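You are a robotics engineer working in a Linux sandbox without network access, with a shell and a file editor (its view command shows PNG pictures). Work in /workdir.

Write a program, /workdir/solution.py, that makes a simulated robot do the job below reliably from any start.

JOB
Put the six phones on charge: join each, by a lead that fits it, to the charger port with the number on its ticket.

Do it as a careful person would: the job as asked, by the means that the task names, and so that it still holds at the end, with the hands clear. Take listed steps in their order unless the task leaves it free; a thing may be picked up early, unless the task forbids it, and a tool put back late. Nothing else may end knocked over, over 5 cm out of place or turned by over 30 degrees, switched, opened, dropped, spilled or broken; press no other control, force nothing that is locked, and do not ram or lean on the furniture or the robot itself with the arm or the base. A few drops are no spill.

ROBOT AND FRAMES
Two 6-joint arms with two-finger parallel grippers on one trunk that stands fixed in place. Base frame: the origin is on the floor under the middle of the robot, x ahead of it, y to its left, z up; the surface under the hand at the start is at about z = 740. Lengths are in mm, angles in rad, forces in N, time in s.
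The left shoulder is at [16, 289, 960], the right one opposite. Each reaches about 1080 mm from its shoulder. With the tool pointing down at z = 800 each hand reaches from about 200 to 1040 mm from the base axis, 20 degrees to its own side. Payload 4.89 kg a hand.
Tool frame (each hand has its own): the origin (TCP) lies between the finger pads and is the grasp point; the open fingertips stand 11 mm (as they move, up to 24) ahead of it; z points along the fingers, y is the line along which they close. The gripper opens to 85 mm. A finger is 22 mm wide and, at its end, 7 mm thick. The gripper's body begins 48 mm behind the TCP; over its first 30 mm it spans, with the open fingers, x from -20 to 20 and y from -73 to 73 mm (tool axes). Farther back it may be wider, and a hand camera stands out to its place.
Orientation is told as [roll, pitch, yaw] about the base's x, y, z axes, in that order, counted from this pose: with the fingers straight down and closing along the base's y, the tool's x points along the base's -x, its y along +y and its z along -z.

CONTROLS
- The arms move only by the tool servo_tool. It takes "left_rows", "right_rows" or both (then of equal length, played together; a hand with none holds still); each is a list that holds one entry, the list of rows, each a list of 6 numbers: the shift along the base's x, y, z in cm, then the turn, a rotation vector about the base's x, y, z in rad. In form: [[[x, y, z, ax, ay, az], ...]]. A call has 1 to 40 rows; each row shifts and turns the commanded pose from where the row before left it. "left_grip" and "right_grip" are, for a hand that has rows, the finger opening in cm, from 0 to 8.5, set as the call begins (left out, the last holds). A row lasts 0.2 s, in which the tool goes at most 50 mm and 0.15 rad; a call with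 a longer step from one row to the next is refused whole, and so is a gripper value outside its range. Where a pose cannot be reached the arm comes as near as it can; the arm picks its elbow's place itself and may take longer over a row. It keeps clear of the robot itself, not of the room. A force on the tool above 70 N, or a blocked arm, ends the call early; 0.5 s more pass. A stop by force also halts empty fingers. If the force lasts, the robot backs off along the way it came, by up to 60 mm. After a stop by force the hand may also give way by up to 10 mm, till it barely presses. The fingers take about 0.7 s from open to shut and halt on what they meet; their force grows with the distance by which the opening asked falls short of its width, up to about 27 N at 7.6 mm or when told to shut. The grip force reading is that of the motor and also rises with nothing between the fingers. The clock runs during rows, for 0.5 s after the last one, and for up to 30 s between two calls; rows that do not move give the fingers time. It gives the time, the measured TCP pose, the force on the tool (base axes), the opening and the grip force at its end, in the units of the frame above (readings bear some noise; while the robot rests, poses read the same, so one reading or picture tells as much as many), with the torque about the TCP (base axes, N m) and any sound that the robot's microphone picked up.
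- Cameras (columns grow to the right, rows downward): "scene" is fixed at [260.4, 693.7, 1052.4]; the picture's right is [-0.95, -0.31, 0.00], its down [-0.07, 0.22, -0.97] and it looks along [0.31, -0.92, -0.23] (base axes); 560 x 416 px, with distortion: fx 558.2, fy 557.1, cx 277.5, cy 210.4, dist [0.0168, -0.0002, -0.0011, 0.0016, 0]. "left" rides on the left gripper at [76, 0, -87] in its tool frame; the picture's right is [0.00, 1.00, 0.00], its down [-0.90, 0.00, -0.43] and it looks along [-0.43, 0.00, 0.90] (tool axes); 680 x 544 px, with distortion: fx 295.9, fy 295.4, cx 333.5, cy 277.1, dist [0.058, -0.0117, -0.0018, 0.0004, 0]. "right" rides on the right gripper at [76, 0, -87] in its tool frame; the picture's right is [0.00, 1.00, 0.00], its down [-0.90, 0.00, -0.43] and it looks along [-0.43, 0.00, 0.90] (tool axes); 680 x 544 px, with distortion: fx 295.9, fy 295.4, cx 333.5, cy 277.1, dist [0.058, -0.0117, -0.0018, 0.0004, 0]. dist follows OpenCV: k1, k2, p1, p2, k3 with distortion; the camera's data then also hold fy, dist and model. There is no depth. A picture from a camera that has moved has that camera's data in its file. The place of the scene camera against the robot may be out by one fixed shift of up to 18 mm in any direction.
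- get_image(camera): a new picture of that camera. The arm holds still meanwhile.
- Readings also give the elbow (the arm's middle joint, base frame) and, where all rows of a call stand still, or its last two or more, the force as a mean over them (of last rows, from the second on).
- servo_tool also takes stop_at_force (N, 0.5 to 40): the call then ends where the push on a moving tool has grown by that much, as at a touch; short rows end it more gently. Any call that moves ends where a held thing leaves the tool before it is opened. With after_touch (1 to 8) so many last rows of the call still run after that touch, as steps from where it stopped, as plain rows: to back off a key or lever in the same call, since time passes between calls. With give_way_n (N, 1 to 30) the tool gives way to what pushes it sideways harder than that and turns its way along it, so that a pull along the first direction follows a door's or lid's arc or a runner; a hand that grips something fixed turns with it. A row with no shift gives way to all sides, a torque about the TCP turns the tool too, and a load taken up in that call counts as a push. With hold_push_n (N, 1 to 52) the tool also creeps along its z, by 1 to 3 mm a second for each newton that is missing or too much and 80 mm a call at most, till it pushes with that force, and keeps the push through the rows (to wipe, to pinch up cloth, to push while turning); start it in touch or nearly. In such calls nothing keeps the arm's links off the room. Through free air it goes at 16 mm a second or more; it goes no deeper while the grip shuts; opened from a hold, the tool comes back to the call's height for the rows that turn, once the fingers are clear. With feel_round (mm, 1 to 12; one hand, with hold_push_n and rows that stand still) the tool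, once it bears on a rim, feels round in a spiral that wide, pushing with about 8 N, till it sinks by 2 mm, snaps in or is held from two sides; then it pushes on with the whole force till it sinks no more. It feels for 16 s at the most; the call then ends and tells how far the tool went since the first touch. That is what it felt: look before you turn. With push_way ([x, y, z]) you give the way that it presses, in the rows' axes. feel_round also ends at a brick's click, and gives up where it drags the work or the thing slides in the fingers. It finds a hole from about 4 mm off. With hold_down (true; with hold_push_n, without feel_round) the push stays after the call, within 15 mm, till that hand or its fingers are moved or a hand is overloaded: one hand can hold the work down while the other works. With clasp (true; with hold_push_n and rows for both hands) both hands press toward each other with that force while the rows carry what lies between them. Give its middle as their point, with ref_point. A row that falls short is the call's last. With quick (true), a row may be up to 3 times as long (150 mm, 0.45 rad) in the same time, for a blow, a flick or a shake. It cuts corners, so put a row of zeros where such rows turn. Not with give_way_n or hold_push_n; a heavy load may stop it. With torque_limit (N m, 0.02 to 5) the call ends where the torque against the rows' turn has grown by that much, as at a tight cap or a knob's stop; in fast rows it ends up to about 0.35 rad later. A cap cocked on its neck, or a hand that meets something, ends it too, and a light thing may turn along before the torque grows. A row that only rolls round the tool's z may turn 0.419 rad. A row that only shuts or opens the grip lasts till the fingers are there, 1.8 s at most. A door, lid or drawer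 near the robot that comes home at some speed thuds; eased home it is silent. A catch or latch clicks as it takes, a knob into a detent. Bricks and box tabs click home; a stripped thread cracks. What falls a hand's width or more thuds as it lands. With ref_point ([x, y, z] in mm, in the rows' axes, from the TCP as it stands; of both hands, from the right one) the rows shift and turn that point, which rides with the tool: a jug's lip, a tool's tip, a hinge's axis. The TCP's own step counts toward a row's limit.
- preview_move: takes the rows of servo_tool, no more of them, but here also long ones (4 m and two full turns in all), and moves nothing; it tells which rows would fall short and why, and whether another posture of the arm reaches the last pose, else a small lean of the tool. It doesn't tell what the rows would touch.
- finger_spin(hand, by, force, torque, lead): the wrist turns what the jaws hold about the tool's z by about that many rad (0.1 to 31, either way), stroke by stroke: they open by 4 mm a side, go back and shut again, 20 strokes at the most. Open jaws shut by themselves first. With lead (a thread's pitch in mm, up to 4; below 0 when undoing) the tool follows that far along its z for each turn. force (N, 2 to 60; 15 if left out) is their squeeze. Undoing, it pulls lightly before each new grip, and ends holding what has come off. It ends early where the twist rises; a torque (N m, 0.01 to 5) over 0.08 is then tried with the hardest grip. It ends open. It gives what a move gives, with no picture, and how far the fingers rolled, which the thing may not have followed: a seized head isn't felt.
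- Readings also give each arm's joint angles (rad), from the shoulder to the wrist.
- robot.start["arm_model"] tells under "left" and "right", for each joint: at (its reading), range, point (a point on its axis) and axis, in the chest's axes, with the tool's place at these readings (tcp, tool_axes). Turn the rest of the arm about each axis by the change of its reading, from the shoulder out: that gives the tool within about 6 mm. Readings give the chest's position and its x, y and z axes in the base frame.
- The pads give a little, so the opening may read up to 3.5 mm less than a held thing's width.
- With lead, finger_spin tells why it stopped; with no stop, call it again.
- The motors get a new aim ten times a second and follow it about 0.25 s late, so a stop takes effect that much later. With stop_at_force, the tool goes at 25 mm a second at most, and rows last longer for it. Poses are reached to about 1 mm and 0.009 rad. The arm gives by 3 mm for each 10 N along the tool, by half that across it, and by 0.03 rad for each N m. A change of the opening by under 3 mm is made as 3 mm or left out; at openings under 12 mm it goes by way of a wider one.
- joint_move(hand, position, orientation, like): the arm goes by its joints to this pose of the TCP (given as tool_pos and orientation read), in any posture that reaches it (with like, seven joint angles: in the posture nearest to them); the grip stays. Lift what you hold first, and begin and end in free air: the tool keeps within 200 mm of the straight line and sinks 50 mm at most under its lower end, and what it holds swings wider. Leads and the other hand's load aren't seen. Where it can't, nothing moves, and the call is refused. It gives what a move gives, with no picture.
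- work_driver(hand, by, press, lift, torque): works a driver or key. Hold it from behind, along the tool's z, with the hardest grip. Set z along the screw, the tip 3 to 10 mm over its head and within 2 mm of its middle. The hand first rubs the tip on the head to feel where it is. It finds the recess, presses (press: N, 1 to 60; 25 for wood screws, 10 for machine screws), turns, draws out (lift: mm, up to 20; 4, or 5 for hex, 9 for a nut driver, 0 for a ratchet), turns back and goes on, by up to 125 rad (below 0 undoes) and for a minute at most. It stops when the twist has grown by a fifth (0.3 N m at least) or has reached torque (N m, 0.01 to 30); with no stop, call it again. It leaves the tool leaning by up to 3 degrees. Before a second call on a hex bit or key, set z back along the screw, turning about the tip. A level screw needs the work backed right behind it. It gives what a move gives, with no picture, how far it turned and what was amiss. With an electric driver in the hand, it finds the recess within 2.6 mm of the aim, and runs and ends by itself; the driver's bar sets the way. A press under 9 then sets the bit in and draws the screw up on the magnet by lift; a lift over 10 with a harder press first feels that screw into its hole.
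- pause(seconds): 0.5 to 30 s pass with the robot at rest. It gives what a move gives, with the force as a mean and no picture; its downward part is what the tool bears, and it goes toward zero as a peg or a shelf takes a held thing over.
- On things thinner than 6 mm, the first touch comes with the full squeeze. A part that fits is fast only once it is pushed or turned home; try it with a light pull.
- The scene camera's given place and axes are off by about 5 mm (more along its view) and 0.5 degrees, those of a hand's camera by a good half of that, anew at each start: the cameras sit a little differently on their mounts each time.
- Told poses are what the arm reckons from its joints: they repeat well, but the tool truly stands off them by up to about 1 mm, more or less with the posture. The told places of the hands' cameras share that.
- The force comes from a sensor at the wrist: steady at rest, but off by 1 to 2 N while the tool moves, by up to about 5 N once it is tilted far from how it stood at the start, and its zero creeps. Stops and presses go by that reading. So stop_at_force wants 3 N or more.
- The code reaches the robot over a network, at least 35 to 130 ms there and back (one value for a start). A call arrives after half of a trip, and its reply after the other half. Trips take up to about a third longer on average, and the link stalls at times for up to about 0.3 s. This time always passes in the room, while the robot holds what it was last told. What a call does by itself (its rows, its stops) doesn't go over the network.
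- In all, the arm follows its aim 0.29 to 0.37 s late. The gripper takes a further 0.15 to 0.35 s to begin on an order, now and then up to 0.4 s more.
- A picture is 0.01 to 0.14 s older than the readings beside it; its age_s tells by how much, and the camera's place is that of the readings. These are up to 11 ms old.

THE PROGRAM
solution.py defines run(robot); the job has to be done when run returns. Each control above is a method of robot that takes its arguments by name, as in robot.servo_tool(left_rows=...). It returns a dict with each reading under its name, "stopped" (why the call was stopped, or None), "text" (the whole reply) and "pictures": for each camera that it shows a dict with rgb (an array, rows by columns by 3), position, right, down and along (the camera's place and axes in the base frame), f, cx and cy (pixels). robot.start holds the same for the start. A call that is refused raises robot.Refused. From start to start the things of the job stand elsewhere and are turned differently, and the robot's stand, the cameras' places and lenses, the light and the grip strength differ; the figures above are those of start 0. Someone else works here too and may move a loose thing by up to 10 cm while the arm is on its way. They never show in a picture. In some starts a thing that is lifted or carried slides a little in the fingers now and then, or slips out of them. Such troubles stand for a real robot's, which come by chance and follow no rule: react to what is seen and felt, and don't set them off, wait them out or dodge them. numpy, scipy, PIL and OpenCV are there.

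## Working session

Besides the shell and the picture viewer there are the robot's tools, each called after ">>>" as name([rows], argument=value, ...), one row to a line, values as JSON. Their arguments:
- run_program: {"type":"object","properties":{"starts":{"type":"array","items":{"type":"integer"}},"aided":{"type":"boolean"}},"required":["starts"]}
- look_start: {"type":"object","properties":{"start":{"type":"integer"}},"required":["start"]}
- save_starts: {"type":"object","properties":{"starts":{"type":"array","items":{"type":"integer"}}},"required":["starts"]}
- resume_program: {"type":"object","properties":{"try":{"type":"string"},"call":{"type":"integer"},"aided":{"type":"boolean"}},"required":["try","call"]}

Start 0 reads:
time: 0.0
left_tool_pos: [549.3, 113.3, 1049.3]
left_orientation: [0.0, 0.0, 0.0]
left_force: [0.0, 0.0, 0.0]
left_wrist_torque: [0.0, 0.0, 0.0]
left_gripper_width: 85.2
left_grasp_force: 0.0
left_joint angles: [0.326, 0.187, 0.0, 1.606, 1.792, 1.571, 0.326]
left_elbow: [133.0, 388.0, 1378.2]
right_tool_pos: [520.8, -306.4, 1106.7]
right_orientation: [0.0, -0.002, 0.002]
right_force: [0.0, 0.0, 0.0]
right_wrist_torque: [0.0, 0.0, 0.0]
right_gripper_width: 85.2
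right_grasp_force: 0.0
right_joint angles: [-0.045, -0.084, 0.0, 1.744, 1.662, 1.571, -0.047]
right_elbow: [24.9, -410.9, 1383.8]
chest position: [0.1, -0.0, 960.0]
chest axes: [[1.0, 0.0, 0.0], [0.0, 1.0, 0.0], [0.0, 0.0, 1.0]]
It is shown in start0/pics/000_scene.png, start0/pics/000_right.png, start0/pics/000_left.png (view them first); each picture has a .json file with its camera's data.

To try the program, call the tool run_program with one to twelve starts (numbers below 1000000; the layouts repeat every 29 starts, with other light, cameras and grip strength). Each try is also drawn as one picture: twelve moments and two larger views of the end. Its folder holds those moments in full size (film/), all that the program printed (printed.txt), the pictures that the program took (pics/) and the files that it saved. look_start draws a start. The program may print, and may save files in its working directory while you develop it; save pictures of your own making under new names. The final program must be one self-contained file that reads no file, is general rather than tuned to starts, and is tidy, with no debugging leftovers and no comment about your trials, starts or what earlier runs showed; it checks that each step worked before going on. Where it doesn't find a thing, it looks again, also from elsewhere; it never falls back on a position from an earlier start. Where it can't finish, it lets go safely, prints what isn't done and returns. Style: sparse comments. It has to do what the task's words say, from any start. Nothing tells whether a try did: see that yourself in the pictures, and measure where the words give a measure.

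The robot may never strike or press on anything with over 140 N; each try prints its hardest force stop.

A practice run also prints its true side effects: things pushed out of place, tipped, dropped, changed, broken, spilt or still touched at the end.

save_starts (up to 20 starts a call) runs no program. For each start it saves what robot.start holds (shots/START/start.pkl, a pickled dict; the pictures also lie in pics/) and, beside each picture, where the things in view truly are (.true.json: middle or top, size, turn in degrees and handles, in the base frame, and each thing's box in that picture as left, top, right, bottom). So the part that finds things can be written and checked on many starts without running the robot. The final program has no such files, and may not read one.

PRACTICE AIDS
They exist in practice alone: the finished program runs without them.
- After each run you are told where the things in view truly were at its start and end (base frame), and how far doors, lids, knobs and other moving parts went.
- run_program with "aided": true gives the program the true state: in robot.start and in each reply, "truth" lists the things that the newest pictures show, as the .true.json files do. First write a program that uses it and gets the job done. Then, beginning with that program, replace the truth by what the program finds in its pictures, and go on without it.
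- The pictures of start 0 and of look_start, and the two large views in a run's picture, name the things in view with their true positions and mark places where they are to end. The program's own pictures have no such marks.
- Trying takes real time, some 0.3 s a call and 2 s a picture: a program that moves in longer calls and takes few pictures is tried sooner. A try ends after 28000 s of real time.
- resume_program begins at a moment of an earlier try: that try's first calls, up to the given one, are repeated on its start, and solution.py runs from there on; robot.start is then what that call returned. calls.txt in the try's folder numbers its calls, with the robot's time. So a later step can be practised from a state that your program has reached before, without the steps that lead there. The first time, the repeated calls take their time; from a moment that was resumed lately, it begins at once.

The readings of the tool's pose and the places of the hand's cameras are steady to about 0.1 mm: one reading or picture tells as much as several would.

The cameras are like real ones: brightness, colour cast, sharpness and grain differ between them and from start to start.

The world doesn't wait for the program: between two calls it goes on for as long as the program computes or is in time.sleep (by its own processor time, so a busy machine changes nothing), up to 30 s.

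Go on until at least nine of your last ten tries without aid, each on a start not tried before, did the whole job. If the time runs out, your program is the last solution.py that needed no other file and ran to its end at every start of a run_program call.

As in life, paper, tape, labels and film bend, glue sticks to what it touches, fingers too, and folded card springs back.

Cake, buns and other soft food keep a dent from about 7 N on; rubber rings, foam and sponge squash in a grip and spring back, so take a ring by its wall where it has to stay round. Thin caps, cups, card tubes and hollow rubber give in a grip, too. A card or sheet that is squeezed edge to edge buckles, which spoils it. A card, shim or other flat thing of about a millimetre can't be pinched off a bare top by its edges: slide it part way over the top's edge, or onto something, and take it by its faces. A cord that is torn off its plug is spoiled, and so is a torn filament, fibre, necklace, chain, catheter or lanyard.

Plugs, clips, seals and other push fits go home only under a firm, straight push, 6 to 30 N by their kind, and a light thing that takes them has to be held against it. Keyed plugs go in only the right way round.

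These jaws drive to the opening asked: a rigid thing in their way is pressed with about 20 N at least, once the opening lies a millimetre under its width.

```bash
cd /workdir; ls -laR . | head -50; cat start0/pics/*.json; nproc; free -g; python3 -c "import sys, cv2, scipy, numpy; print(sys.version, cv2.__version__, scipy.__version__, numpy.__version__)"; pip list 2>/dev/null
```

```text
.:
total 16
drwxr-xr-x  4 agent agent 4096 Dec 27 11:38 .
drwxr-xr-x 22 root  root  4096 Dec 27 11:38 ..
drwxr-xr-x  2 agent agent 4096 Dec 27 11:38 pics
drwxr-xr-x  3 agent agent 4096 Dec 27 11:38 start0

./pics:
total 8
drwxr-xr-x 2 agent agent 4096 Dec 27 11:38 .
drwxr-xr-x 4 agent agent 4096 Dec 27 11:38 ..

./start0:
total 12
drwxr-xr-x 3 agent agent 4096 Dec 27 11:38 .
drwxr-xr-x 4 agent agent 4096 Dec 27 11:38 ..
drwxr-xr-x 2 agent agent 4096 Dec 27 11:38 pics

./start0/pics:
total 1260
drwxr-xr-x 2 agent agent   4096 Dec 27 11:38 .
drwxr-xr-x 3 agent agent   4096 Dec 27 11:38 ..
-rw-r--r-- 1 agent agent    272 Jan  1  1970 000_left.json
-rw-r--r-- 1 agent agent 518709 Jan  1  1970 000_left.png
-rw-r--r-- 1 agent agent    274 Jan  1  1970 000_right.json
-rw-r--r-- 1 agent agent 445550 Jan  1  1970 000_right.png
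-rw-r--r-- 1 agent agent    276 Jan  1  1970 000_scene.json
-rw-r--r-- 1 agent agent 299721 Jan  1  1970 000_scene.png
{"position": [473.1, 112.2, 1135.9], "right": [-0.0006, 1.0, -0.0005], "down": [0.9019, 0.0007, 0.4319], "along": [0.4319, -0.0003, -0.9019], "f": 295.9, "cx": 333.5, "cy": 277.1, "fy": 295.4, "dist": [0.058, -0.0117, -0.0018, 0.0004, 0], "model": "radial", "age_s": 0.03}{"position": [443.3, -306.9, 1193.3], "right": [-0.0014, 1.0, -0.0007], "down": [0.9016, 0.0015, 0.4326], "along": [0.4326, -0.0002, -0.9016], "f": 295.9, "cx": 333.5, "cy": 277.1, "fy": 295.4, "dist": [0.058, -0.0117, -0.0018, 0.0004, 0], "model": "radial", "age_s": 0.021}{"position": [260.4, 693.7, 1052.4], "right": [-0.9491, -0.3149, 0.0], "down": [-0.0722, 0.2177, -0.9733], "along": [0.3065, -0.9238, -0.2294], "f": 558.2, "cx": 277.5, "cy": 210.4, "fy": 557.1, "dist": [0.0168, -0.0002, -0.0011, 0.0016, 0], "model": "radial", "age_s": 0.032}2
               total        used        free      shared  buff/cache   available
Mem:               3           0           3           0           0           3
Swap:              0           0           0
3.13.15 (main, Aug  5 2026, 12:25:43) [GCC 15.3.0] 4.12.0 1.16.1 2.3.5
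```

View /workdir/start0/pics/000_scene.png

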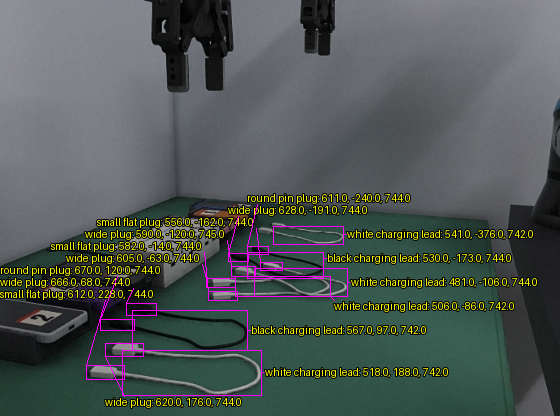

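View /workdir/start0/pics/000_right.png

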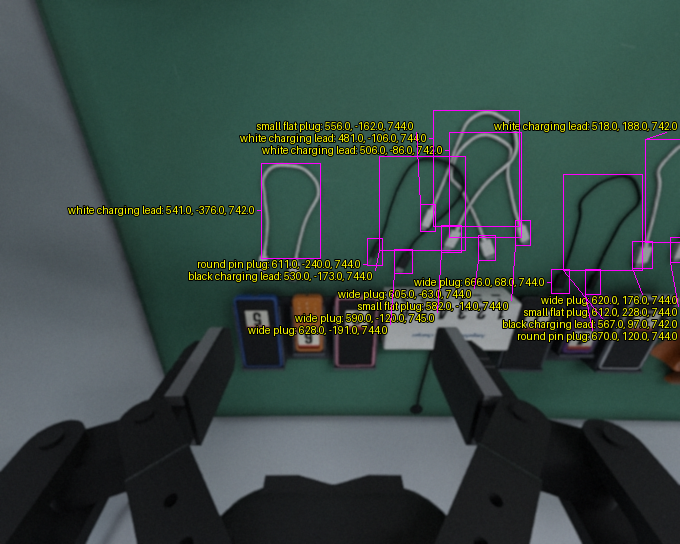

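View /workdir/start0/pics/000_left.png

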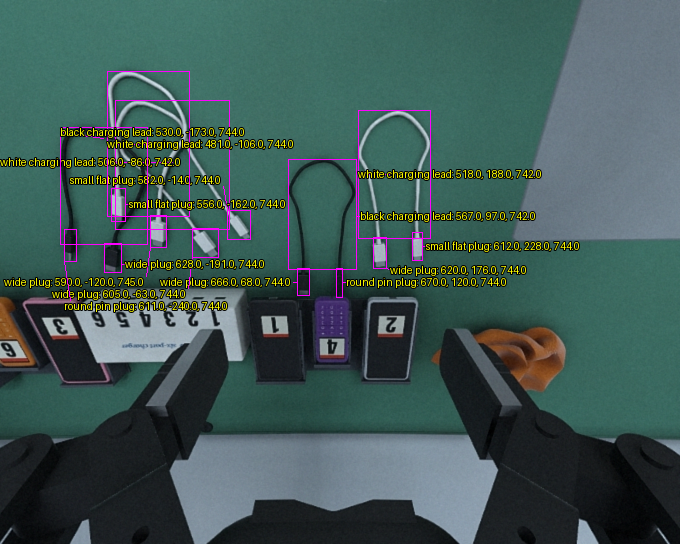

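>>> save_starts(starts=[0,1,2,3,4,5,6,7,8,9,10,11,12,13,14,15,16,17,18,19])

```text
shots/0: start.pkl, pics/000_scene.true.json, pics/000_right.true.json, pics/000_left.true.json
shots/1: start.pkl, pics/000_scene.true.json, pics/000_right.true.json, pics/000_left.true.json
shots/2: start.pkl, pics/000_scene.true.json, pics/000_right.true.json, pics/000_left.true.json
shots/3: start.pkl, pics/000_scene.true.json, pics/000_right.true.json, pics/000_left.true.json
shots/4: start.pkl, pics/000_scene.true.json, pics/000_right.true.json, pics/000_left.true.json
shots/5: start.pkl, pics/000_scene.true.json, pics/000_right.true.json, pics/000_left.true.json
shots/6: start.pkl, pics/000_scene.true.json, pics/000_right.true.json, pics/000_left.true.json
shots/7: start.pkl, pics/000_scene.true.json, pics/000_right.true.json, pics/000_left.true.json
shots/8: start.pkl, pics/000_scene.true.json, pics/000_right.true.json, pics/000_left.true.json
shots/9: start.pkl, pics/000_scene.true.json, pics/000_right.true.json, pics/000_left.true.json
shots/10: start.pkl, pics/000_scene.true.json, pics/000_right.true.json, pics/000_left.true.json
shots/11: start.pkl, pics/000_scene.true.json, pics/000_right.true.json, pics/000_left.true.json
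shots/12: start.pkl, pics/000_scene.true.json, pics/000_right.true.json, pics/000_left.true.json
shots/13: start.pkl, pics/000_scene.true.json, pics/000_right.true.json, pics/000_left.true.json
shots/14: start.pkl, pics/000_scene.true.json, pics/000_right.true.json, pics/000_left.true.json
shots/15: start.pkl, pics/000_scene.true.json, pics/000_right.true.json, pics/000_left.true.json
shots/16: start.pkl, pics/000_scene.true.json, pics/000_right.true.json, pics/000_left.true.json
shots/17: start.pkl, pics/000_scene.true.json, pics/000_right.true.json, pics/000_left.true.json
shots/18: start.pkl, pics/000_scene.true.json, pics/000_right.true.json, pics/000_left.true.json
shots/19: start.pkl, pics/000_scene.true.json, pics/000_right.true.json, pics/000_left.true.json
```

>>> look_start(start=1)

```text
time: 0.0
left_tool_pos: [627.9, 141.7, 1004.8]
left_orientation: [0.0, 0.0, 0.0]
left_force: [0.0, 0.0, 0.0]
left_wrist_torque: [0.0, 0.0, 0.0]
left_gripper_width: 85.1
left_grasp_force: 0.1
left_joint angles: [0.243, 0.342, 0.0, 1.522, 1.864, 1.571, 0.243]
left_elbow: [197.0, 379.0, 1360.1]
right_tool_pos: [639.6, -319.9, 1099.9]
right_orientation: [0.001, 0.0, 0.002]
right_force: [0.0, 0.0, 0.0]
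right_wrist_torque: [0.0, 0.0, 0.0]
right_gripper_width: 85.1
right_grasp_force: 0.0
right_joint angles: [-0.059, 0.195, 0.0, 1.466, 1.66, 1.569, -0.061]
right_elbow: [143.1, -418.0, 1377.0]
chest position: [0.1, -0.0, 960.1]
chest axes: [[1.0, 0.0004, 0.0], [-0.0004, 1.0, 0.0], [0.0, 0.0, 1.0]]
pictures: runs/002_start1/pics/000_scene.png, runs/002_start1/pics/000_right.png, runs/002_start1/pics/000_left.png
```

```bash
cd /workdir; ls shots/0 shots/0/pics; for c in left right scene; do cat shots/0/pics/000_$c.true.json; echo; done; python3 -c "
import pickle
d=pickle.load(open('shots/0/start.pkl','rb'))
for k,v in d.items():
    if k!='pictures': print(k,repr(v))
print({k:{a:(b if a!='rgb' else b.shape) for a,b in v.items()} for k,v in d['pictures'].items()})
"
```

```text
shots/0:
pics
start.pkl

shots/0/pics:
000_left.json
000_left.png
000_left.true.json
000_right.json
000_right.png
000_right.true.json
000_scene.json
000_scene.png
000_scene.true.json
{"time_s": 0.0, "things": [{"name": "white charging lead", "centre": [518.0, 188.0, 742.0], "corners": [[459.0, 204.0, 742.0], [469.0, 154.0, 742.0], [600.0, 174.0, 744.0], [593.0, 225.0, 744.0]], "top_z": 744.0, "box": [358, 110, 430, 238]}, {"name": "wide plug", "centre": [620.0, 176.0, 744.0], "size": [16.0, 9.0, 44.0], "yaw": -82.0, "tilt": 90, "foot_top_z": [740.0, 749.0], "box": [373, 237, 386, 268]}, {"name": "small flat plug", "centre": [612.0, 228.0, 744.0], "size": [12.0, 8.0, 42.0], "yaw": -82.0, "tilt": 90, "foot_top_z": [740.0, 748.0], "box": [412, 232, 422, 260]}, {"name": "black charging lead", "centre": [567.0, 97.0, 742.0], "corners": [[511.0, 122.0, 742.0], [513.0, 72.0, 742.0], [646.0, 69.0, 744.0], [647.0, 121.0, 744.0]], "top_z": 744.0, "box": [288, 159, 356, 269]}, {"name": "wide plug", "centre":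 [666.0, 68.0, 744.0], "size": [16.0, 9.0, 44.0], "yaw": -92.0, "tilt": 90, "foot_top_z": [740.0, 749.0], "box": [297, 268, 309, 295]}, {"name": "round pin plug", "centre": [670.0, 120.0, 744.0], "size": [9.0, 9.0, 49.0], "yaw": -92.0, "tilt": 90, "foot_top_z": [740.0, 749.0], "box": [336, 268, 342, 297]}, {"name": "white charging lead", "centre": [506.0, -86.0, 742.0], "corners": [[449.0, -86.0, 742.0], [471.0, -135.0, 742.0], [588.0, -72.0, 744.0], [565.0, -24.0, 744.0]], "top_z": 744.0, "box": [115, 100, 229, 229]}, {"name": "wide plug", "centre": [605.0, -63.0, 744.0], "size": [16.0, 9.0, 44.0], "yaw": -62.0, "tilt": 90, "foot_top_z": [740.0, 749.0], "box": [192, 228, 218, 257]}, {"name": "small flat plug", "centre": [582.0, -14.0, 744.0], "size": [12.0, 8.0, 42.0], "yaw": -61.0, "tilt": 90, "foot_top_z": [740.0, 748.0], "box": [227, 210, 250, 239]}, {"name": "white charging lead", "centre": [481.0, -106.0, 744.0], "corners": [[420.0, -114.0, 742.0], [538.0, -156.0, 744.0], [571.0, -114.0, 746.0], [458.0, -57.0, 745.0]], "top_z": 746.0, "box": [107, 71, 189, 216]}, {"name": "wide plug", "centre": [590.0, -120.0, 745.0], "size": [16.0, 9.0, 44.0], "yaw": -107.0, "tilt": 87, "foot_top_z": [739.0, 751.0], "box": [150, 215, 166, 247]}, {"name": "small flat plug", "centre": [556.0, -162.0, 744.0], "size": [12.0, 8.0, 42.0], "yaw": -106.0, "tilt": 90, "foot_top_z": [740.0, 748.0], "box": [111, 188, 125, 221]}, {"name": "black charging lead", "centre": [530.0, -173.0, 744.0], "corners": [[476.0, -188.0, 742.0], [590.0, -232.0, 744.0], [609.0, -184.0, 744.0], [503.0, -120.0, 747.0]], "top_z": 747.0, "box": [60, 127, 147, 244]}, {"name": "wide plug", "centre": [628.0, -191.0, 744.0], "size": [16.0, 9.0, 44.0], "yaw": -112.0, "tilt": 90, "foot_top_z": [740.0, 749.0], "box": [104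, 243, 121, 272]}, {"name": "round pin plug", "centre": [611.0, -240.0, 744.0], "size": [9.0, 9.0, 49.0], "yaw": -112.0, "tilt": 90, "foot_top_z": [740.0, 749.0], "box": [64, 229, 76, 261]}, {"name": "white charging lead", "centre": [541.0, -376.0, 742.0], "corners": [[487.0, -399.0, 742.0], [612.0, -419.0, 744.0], [623.0, -368.0, 744.0], [503.0, -333.0, 742.0]], "top_z": 744.0}]}
{"time_s": 0.0, "things": [{"name": "white charging lead", "centre": [518.0, 188.0, 742.0], "corners": [[459.0, 204.0, 742.0], [469.0, 154.0, 742.0], [600.0, 174.0, 744.0], [593.0, 225.0, 744.0]], "top_z": 744.0, "box": [645, 139, 688, 242]}, {"name": "wide plug", "centre": [620.0, 176.0, 744.0], "size": [16.0, 9.0, 44.0], "yaw": -82.0, "tilt": 90, "foot_top_z": [740.0, 749.0], "box": [632, 241, 652, 268]}, {"name": "small flat plug", "centre": [612.0, 228.0, 744.0], "size": [12.0, 8.0, 42.0], "yaw": -82.0, "tilt": 90, "foot_top_z": [740.0, 748.0], "box": [670, 237, 686, 262]}, {"name": "black charging lead", "centre": [567.0, 97.0, 742.0], "corners": [[511.0, 122.0, 742.0], [513.0, 72.0, 742.0], [646.0, 69.0, 744.0], [647.0, 121.0, 744.0]], "top_z": 744.0, "box": [563, 174, 642, 270]}, {"name": "wide plug", "centre": [666.0, 68.0, 744.0], "size": [16.0, 9.0, 44.0], "yaw": -92.0, "tilt": 90, "foot_top_z": [740.0, 749.0], "box": [551, 269, 569, 293]}, {"name": "round pin plug", "centre": [670.0, 120.0, 744.0], "size": [9.0, 9.0, 49.0], "yaw": -92.0, "tilt": 90, "foot_top_z": [740.0, 749.0], "box": [585, 269, 600, 294]}, {"name": "white charging lead", "centre": [506.0, -86.0, 742.0], "corners": [[449.0, -86.0, 742.0], [471.0, -135.0, 742.0], [588.0, -72.0, 744.0], [565.0, -24.0, 744.0]], "top_z": 744.0, "box": [449, 132, 521, 237]}, {"name": "wide plug", "centre": [605.0, -63.0, 744.0], "size":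 [16.0, 9.0, 44.0], "yaw": -62.0, "tilt": 90, "foot_top_z": [740.0, 749.0], "box": [478, 235, 495, 260]}, {"name": "small flat plug", "centre": [582.0, -14.0, 744.0], "size": [12.0, 8.0, 42.0], "yaw": -61.0, "tilt": 90, "foot_top_z": [740.0, 748.0], "box": [515, 220, 530, 245]}, {"name": "white charging lead", "centre": [481.0, -106.0, 744.0], "corners": [[420.0, -114.0, 742.0], [538.0, -156.0, 744.0], [571.0, -114.0, 746.0], [458.0, -57.0, 745.0]], "top_z": 746.0, "box": [433, 110, 519, 226]}, {"name": "wide plug", "centre": [590.0, -120.0, 745.0], "size": [16.0, 9.0, 44.0], "yaw": -107.0, "tilt": 87, "foot_top_z": [739.0, 751.0], "box": [441, 225, 461, 252]}, {"name": "small flat plug", "centre": [556.0, -162.0, 744.0], "size": [12.0, 8.0, 42.0], "yaw": -106.0, "tilt": 90, "foot_top_z": [740.0, 748.0], "box": [420, 204, 435, 231]}, {"name": "black charging lead", "centre": [530.0, -173.0, 744.0], "corners": [[476.0, -188.0, 742.0], [590.0, -232.0, 744.0], [609.0, -184.0, 744.0], [503.0, -120.0, 747.0]], "top_z": 747.0, "box": [379, 156, 465, 250]}, {"name": "wide plug", "centre": [628.0, -191.0, 744.0], "size": [16.0, 9.0, 44.0], "yaw": -112.0, "tilt": 90, "foot_top_z": [740.0, 749.0], "box": [394, 249, 412, 273]}, {"name": "round pin plug", "centre": [611.0, -240.0, 744.0], "size": [9.0, 9.0, 49.0], "yaw": -112.0, "tilt": 90, "foot_top_z": [740.0, 749.0], "box": [367, 238, 382, 265]}, {"name": "white charging lead", "centre": [541.0, -376.0, 742.0], "corners": [[487.0, -399.0, 742.0], [612.0, -419.0, 744.0], [623.0, -368.0, 744.0], [503.0, -333.0, 742.0]], "top_z": 744.0, "box": [261, 163, 320, 258]}]}
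{"time_s": 0.0, "things": [{"name": "white charging lead", "centre": [518.0, 188.0, 742.0], "corners": [[459.0, 204.0, 742.0], [469.0, 154.0, 742.0], [600.0, 174.0, 744.0], [593.0, 225.0, 744.0]], "top_z": 744.0, "box": [122, 350, 261, 395]}, {"name": "wide plug", "centre": [620.0, 176.0, 744.0], "size": [16.0, 9.0, 44.0], "yaw": -82.0, "tilt": 90, "foot_top_z": [740.0, 749.0], "box": [105, 343, 143, 356]}, {"name": "small flat plug", "centre": [612.0, 228.0, 744.0], "size": [12.0, 8.0, 42.0], "yaw": -82.0, "tilt": 90, "foot_top_z": [740.0, 748.0], "box": [86, 365, 124, 379]}, {"name": "black charging lead", "centre": [567.0, 97.0, 742.0], "corners": [[511.0, 122.0, 742.0], [513.0, 72.0, 742.0], [646.0, 69.0, 744.0], [647.0, 121.0, 744.0]], "top_z": 744.0, "box": [132, 310, 247, 350]}, {"name": "wide plug", "centre": [666.0, 68.0, 744.0], "size": [16.0, 9.0, 44.0], "yaw": -92.0, "tilt": 90, "foot_top_z": [740.0, 749.0], "box": [126, 303, 156, 315]}, {"name": "round pin plug", "centre": [670.0, 120.0, 744.0], "size": [9.0, 9.0, 49.0], "yaw": -92.0, "tilt": 90, "foot_top_z": [740.0, 749.0], "box": [100, 319, 134, 330]}, {"name": "white charging lead", "centre": [506.0, -86.0, 742.0], "corners": [[449.0, -86.0, 742.0], [471.0, -135.0, 742.0], [588.0, -72.0, 744.0], [565.0, -24.0, 744.0]], "top_z": 744.0, "box": [235, 276, 330, 296]}, {"name": "wide plug", "centre": [605.0, -63.0, 744.0], "size": [16.0, 9.0, 44.0], "yaw": -62.0, "tilt": 90, "foot_top_z": [740.0, 749.0], "box": [206, 278, 235, 287]}, {"name": "small flat plug", "centre": [582.0, -14.0, 744.0], "size": [12.0, 8.0, 42.0], "yaw": -61.0, "tilt": 90, "foot_top_z": [740.0, 748.0], "box": [208, 291, 237, 300]}, {"name": "white charging lead", "centre": [481.0, -106.0, 744.0], "corners": [[420.0, -114.0, 742.0], [538.0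, -156.0, 744.0], [571.0, -114.0, 746.0], [458.0, -57.0, 745.0]], "top_z": 746.0, "box": [254, 268, 347, 296]}, {"name": "wide plug", "centre": [590.0, -120.0, 745.0], "size": [16.0, 9.0, 44.0], "yaw": -107.0, "tilt": 87, "foot_top_z": [739.0, 751.0], "box": [231, 266, 255, 276]}, {"name": "small flat plug", "centre": [556.0, -162.0, 744.0], "size": [12.0, 8.0, 42.0], "yaw": -106.0, "tilt": 90, "foot_top_z": [740.0, 748.0], "box": [260, 262, 282, 270]}, {"name": "black charging lead", "centre": [530.0, -173.0, 744.0], "corners": [[476.0, -188.0, 742.0], [590.0, -232.0, 744.0], [609.0, -184.0, 744.0], [503.0, -120.0, 747.0]], "top_z": 747.0, "box": [247, 252, 323, 278]}, {"name": "wide plug", "centre": [628.0, -191.0, 744.0], "size": [16.0, 9.0, 44.0], "yaw": -112.0, "tilt": 90, "foot_top_z": [740.0, 749.0], "box": [228, 253, 248, 261]}, {"name": "round pin plug", "centre": [611.0, -240.0, 744.0], "size": [9.0, 9.0, 49.0], "yaw": -112.0, "tilt": 90, "foot_top_z": [740.0, 749.0], "box": [247, 246, 268, 254]}, {"name": "white charging lead", "centre": [541.0, -376.0, 742.0], "corners": [[487.0, -399.0, 742.0], [612.0, -419.0, 744.0], [623.0, -368.0, 744.0], [503.0, -333.0, 742.0]], "top_z": 744.0, "box": [273, 226, 343, 244]}]}
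stopped None
text 'time: 0.0\nleft_tool_pos: [549.3, 113.3, 1049.3]\nleft_orientation: [0.0, 0.0, 0.0]\nleft_force: [0.0, 0.0, 0.0]\nleft_wrist_torque: [0.0, 0.0, 0.0]\nleft_gripper_width: 85.2\nleft_grasp_force: 0.0\nleft_joint angles: [0.326, 0.187, 0.0, 1.606, 1.792, 1.571, 0.326]\nleft_elbow: [133.0, 388.0, 1378.2]\nright_tool_pos: [520.8, -306.4, 1106.7]\nright_orientation: [0.0, -0.002, 0.002]\nright_force: [0.0, 0.0, 0.0]\nright_wrist_torque: [0.0, 0.0, 0.0]\nright_gripper_width: 85.2\nright_grasp_force: 0.0\nright_joint angles: [-0.045, -0.084, 0.0, 1.744, 1.662, 1.571, -0.047]\nright_elbow: [24.9, -410.9, 1383.8]\nchest position: [0.1, -0.0, 960.0]\nchest axes: [[1.0, 0.0, 0.0], [0.0, 1.0, 0.0], [0.0, 0.0, 1.0]]'
time 0.0
left_tool_pos [549.3, 113.3, 1049.3]
left_orientation [0.0, 0.0, 0.0]
left_force [0.0, 0.0, 0.0]
left_wrist_torque [0.0, 0.0, 0.0]
left_gripper_width 85.2
left_grasp_force 0.0
left_joint angles [0.326, 0.187, 0.0, 1.606, 1.792, 1.571, 0.326]
left_elbow [133.0, 388.0, 1378.2]
right_tool_pos [520.8, -306.4, 1106.7]
right_orientation [0.0, -0.002, 0.002]
right_force [0.0, 0.0, 0.0]
right_wrist_torque [0.0, 0.0, 0.0]
right_gripper_width 85.2
right_grasp_force 0.0
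right_joint angles [-0.045, -0.084, 0.0, 1.744, 1.662, 1.571, -0.047]
right_elbow [24.9, -410.9, 1383.8]
chest position [0.1, -0.0, 960.0]
chest axes [[1.0, 0.0, 0.0], [0.0, 1.0, 0.0], [0.0, 0.0, 1.0]]
arm_model {'left': {'at': [0.32568, 0.18745, 0.0, 1.60483, 1.7928, 1.5708, 0.32638], 'range': [[-2.96706, 2.96706], [-1.65806, 1.95477], [0.0, 0.0], [0.03491, 2.86234], [-1.15192, 4.76475], [-2.96706, 2.96706], [-3.05433, 3.05433]], 'point': [[60.0, 420.0, 0.0], [15.9, 289.3, 0.0], [15.9, 289.3, 0.0], [132.8, 388.0, 417.5], [495.1, 265.7, 331.4], [454.5, 145.3, 331.4], [549.3, 113.3, 231.4]], 'axis': [[0.0, 0.0, -1.0], [0.3199, 0.9474, 0.0], [0.0, 0.0, 0.0], [0.3199, 0.9474, 0.0], [-0.3199, -0.9474, 0.0], [0.9474, -0.3199, 0.0003], [-0.0003, 0.0001, 1.0]], 'slides': [False, False, False, False, False, False, False], 'tcp': [549.3, 113.3, 89.4], 'tool_axes': [[-1.0, -0.0007, -0.0003], [-0.0007, 1.0, -0.0001], [0.0003, -0.0001, -1.0]]}, 'right': {'at': [-0.04485, -0.0836, 0.0, 1.74376, 1.66155, 1.57097, -0.04643], 'range': [[-2.96706, 2.96706], [-1.65806, 1.95477], [0.0, 0.0], [0.03491, 2.86234], [-1.15192, 4.76475], [-2.96706, 2.96706], [-3.05433, 3.05433]], 'point': [[60.0, -420.0, 0.0], [66.2, -282.1, 0.0], [66.2, -282.1, 0.0], [24.9, -411.4, 423.5], [414.9, -428.9, 388.5], [420.6, -302.1, 388.5], [520.7, -306.6, 288.7]], 'axis': [[0.0, 0.0, 1.0], [0.0449, 0.999, 0.0], [0.0, 0.0, 0.0], [0.0449, 0.999, 0.0], [-0.0449, -0.999, 0.0], [-0.999, 0.0449, -0.0015], [0.0014, -0.0002, -1.0]], 'slides': [False, False, False, False, False, False, False], 'tcp': [520.9, -306.6, 146.6], 'tool_axes': [[-1.0, -0.0015, -0.0014], [-0.0015, 1.0, -0.0002], [0.0014, -0.0002, -1.0]]}}
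{'scene': {'position': array([ 260.4,  693.7, 1052.4]), 'right': array([-0.9491, -0.3149,  0.    ]), 'down': array([-0.0722,  0.2177, -0.9733]), 'along': array([ 0.3065, -0.9238, -0.2294]), 'f': 558.2, 'cx': 277.5, 'cy': 210.4, 'fy': 557.1, 'dist': array([ 0.0168, -0.0002, -0.0011,  0.0016,  0.    ]), 'model': 'radial', 'age_s': 0.032, 'rgb': (416, 560, 3)}, 'right': {'position': array([ 443.3, -306.9, 1193.3]), 'right': array([-1.4e-03,  1.0e+00, -7.0e-04]), 'down': array([0.9016, 0.0015, 0.4326]), 'along': array([ 4.326e-01, -2.000e-04, -9.016e-01]), 'f': 295.9, 'cx': 333.5, 'cy': 277.1, 'fy': 295.4, 'dist': array([ 0.058 , -0.0117, -0.0018,  0.0004,  0.    ]), 'model': 'radial', 'age_s': 0.021, 'rgb': (544, 680, 3)}, 'left': {'position': array([ 473.1,  112.2, 1135.9]), 'right': array([-6.e-04,  1.e+00, -5.e-04]), 'down': array([9.019e-01, 7.000e-04, 4.319e-01]), 'along': array([ 4.319e-01, -3.000e-04, -9.019e-01]), 'f': 295.9, 'cx': 333.5, 'cy': 277.1, 'fy': 295.4, 'dist': array([ 0.058 , -0.0117, -0.0018,  0.0004,  0.    ]), 'model': 'radial', 'age_s': 0.03, 'rgb': (544, 680, 3)}}
```

View /workdir/shots/0/pics/000_left.png

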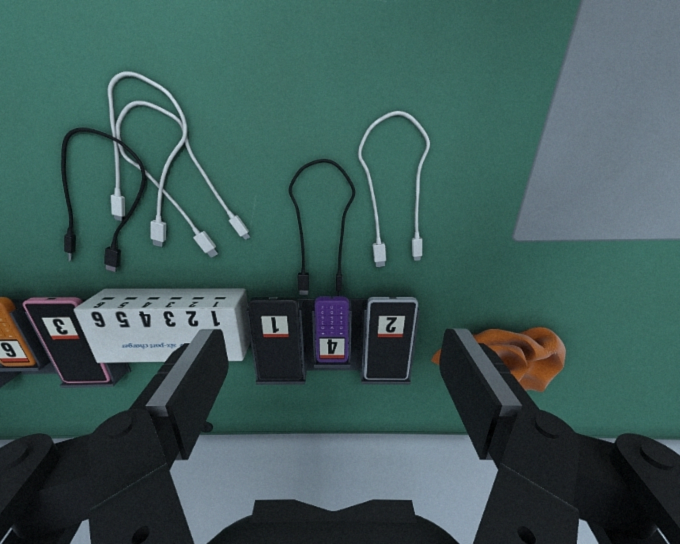

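View /workdir/shots/0/pics/000_scene.png

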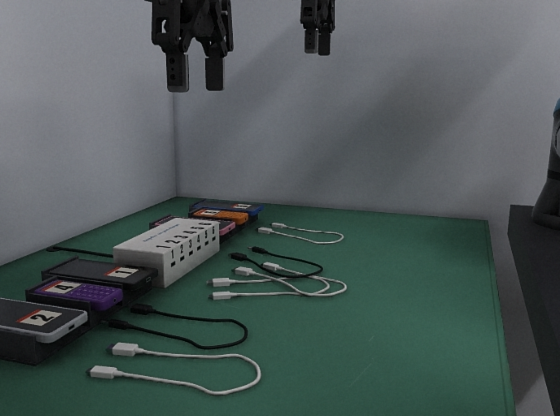

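>>> save_starts(starts=[20,21,22,23,24,25,26,27,28,29,30,31])

```text
shots/20: start.pkl, pics/000_scene.true.json, pics/000_right.true.json, pics/000_left.true.json
shots/21: start.pkl, pics/000_scene.true.json, pics/000_right.true.json, pics/000_left.true.json
shots/22: start.pkl, pics/000_scene.true.json, pics/000_right.true.json, pics/000_left.true.json
shots/23: start.pkl, pics/000_scene.true.json, pics/000_right.true.json, pics/000_left.true.json
shots/24: start.pkl, pics/000_scene.true.json, pics/000_right.true.json, pics/000_left.true.json
shots/25: start.pkl, pics/000_scene.true.json, pics/000_right.true.json, pics/000_left.true.json
shots/26: start.pkl, pics/000_scene.true.json, pics/000_right.true.json, pics/000_left.true.json
shots/27: start.pkl, pics/000_scene.true.json, pics/000_right.true.json, pics/000_left.true.json
shots/28: start.pkl, pics/000_scene.true.json, pics/000_right.true.json, pics/000_left.true.json
shots/29: start.pkl, pics/000_scene.true.json, pics/000_right.true.json, pics/000_left.true.json
shots/30: start.pkl, pics/000_scene.true.json, pics/000_right.true.json, pics/000_left.true.json
shots/31: start.pkl, pics/000_scene.true.json, pics/000_right.true.json, pics/000_left.true.json
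```

```bash
cd /workdir; mkdir -p dev out; cat > dev/mont.py <<'E'
import sys, cv2, numpy as np
def mont(files, cols, out, scale=1.0):
    ims=[cv2.imread(f) if isinstance(f,str) else f for f in files]
    h=max(i.shape[0] for i in ims); w=max(i.shape[1] for i in ims)
    rows=(len(ims)+cols-1)//cols
    M=np.zeros((rows*h,cols*w,3),np.uint8)
    for k,i in enumerate(ims):
        if i.ndim==2: i=cv2.cvtColor(i,cv2.COLOR_GRAY2BGR)
        M[k//cols*h:k//cols*h+i.shape[0],k%cols*w:k%cols*w+i.shape[1]]=i
    if scale!=1: M=cv2.resize(M,None,fx=scale,fy=scale,interpolation=cv2.INTER_AREA if scale<1 else cv2.INTER_CUBIC)
    cv2.imwrite(out,M)
if __name__=='__main__':
    mont(sys.argv[4:],int(sys.argv[2]),sys.argv[1],float(sys.argv[3]))
E
python3 dev/mont.py out/m1.png 3 1 shots/{1,2,3}/pics/000_left.png shots/{1,2,3}/pics/000_right.png shots/{1,2,3}/pics/000_scene.png
python3 dev/mont.py out/m2.png 3 1 shots/{4,5,6,7,8,9,10,11,12}/pics/000_left.png
```

```text
(no output)
```

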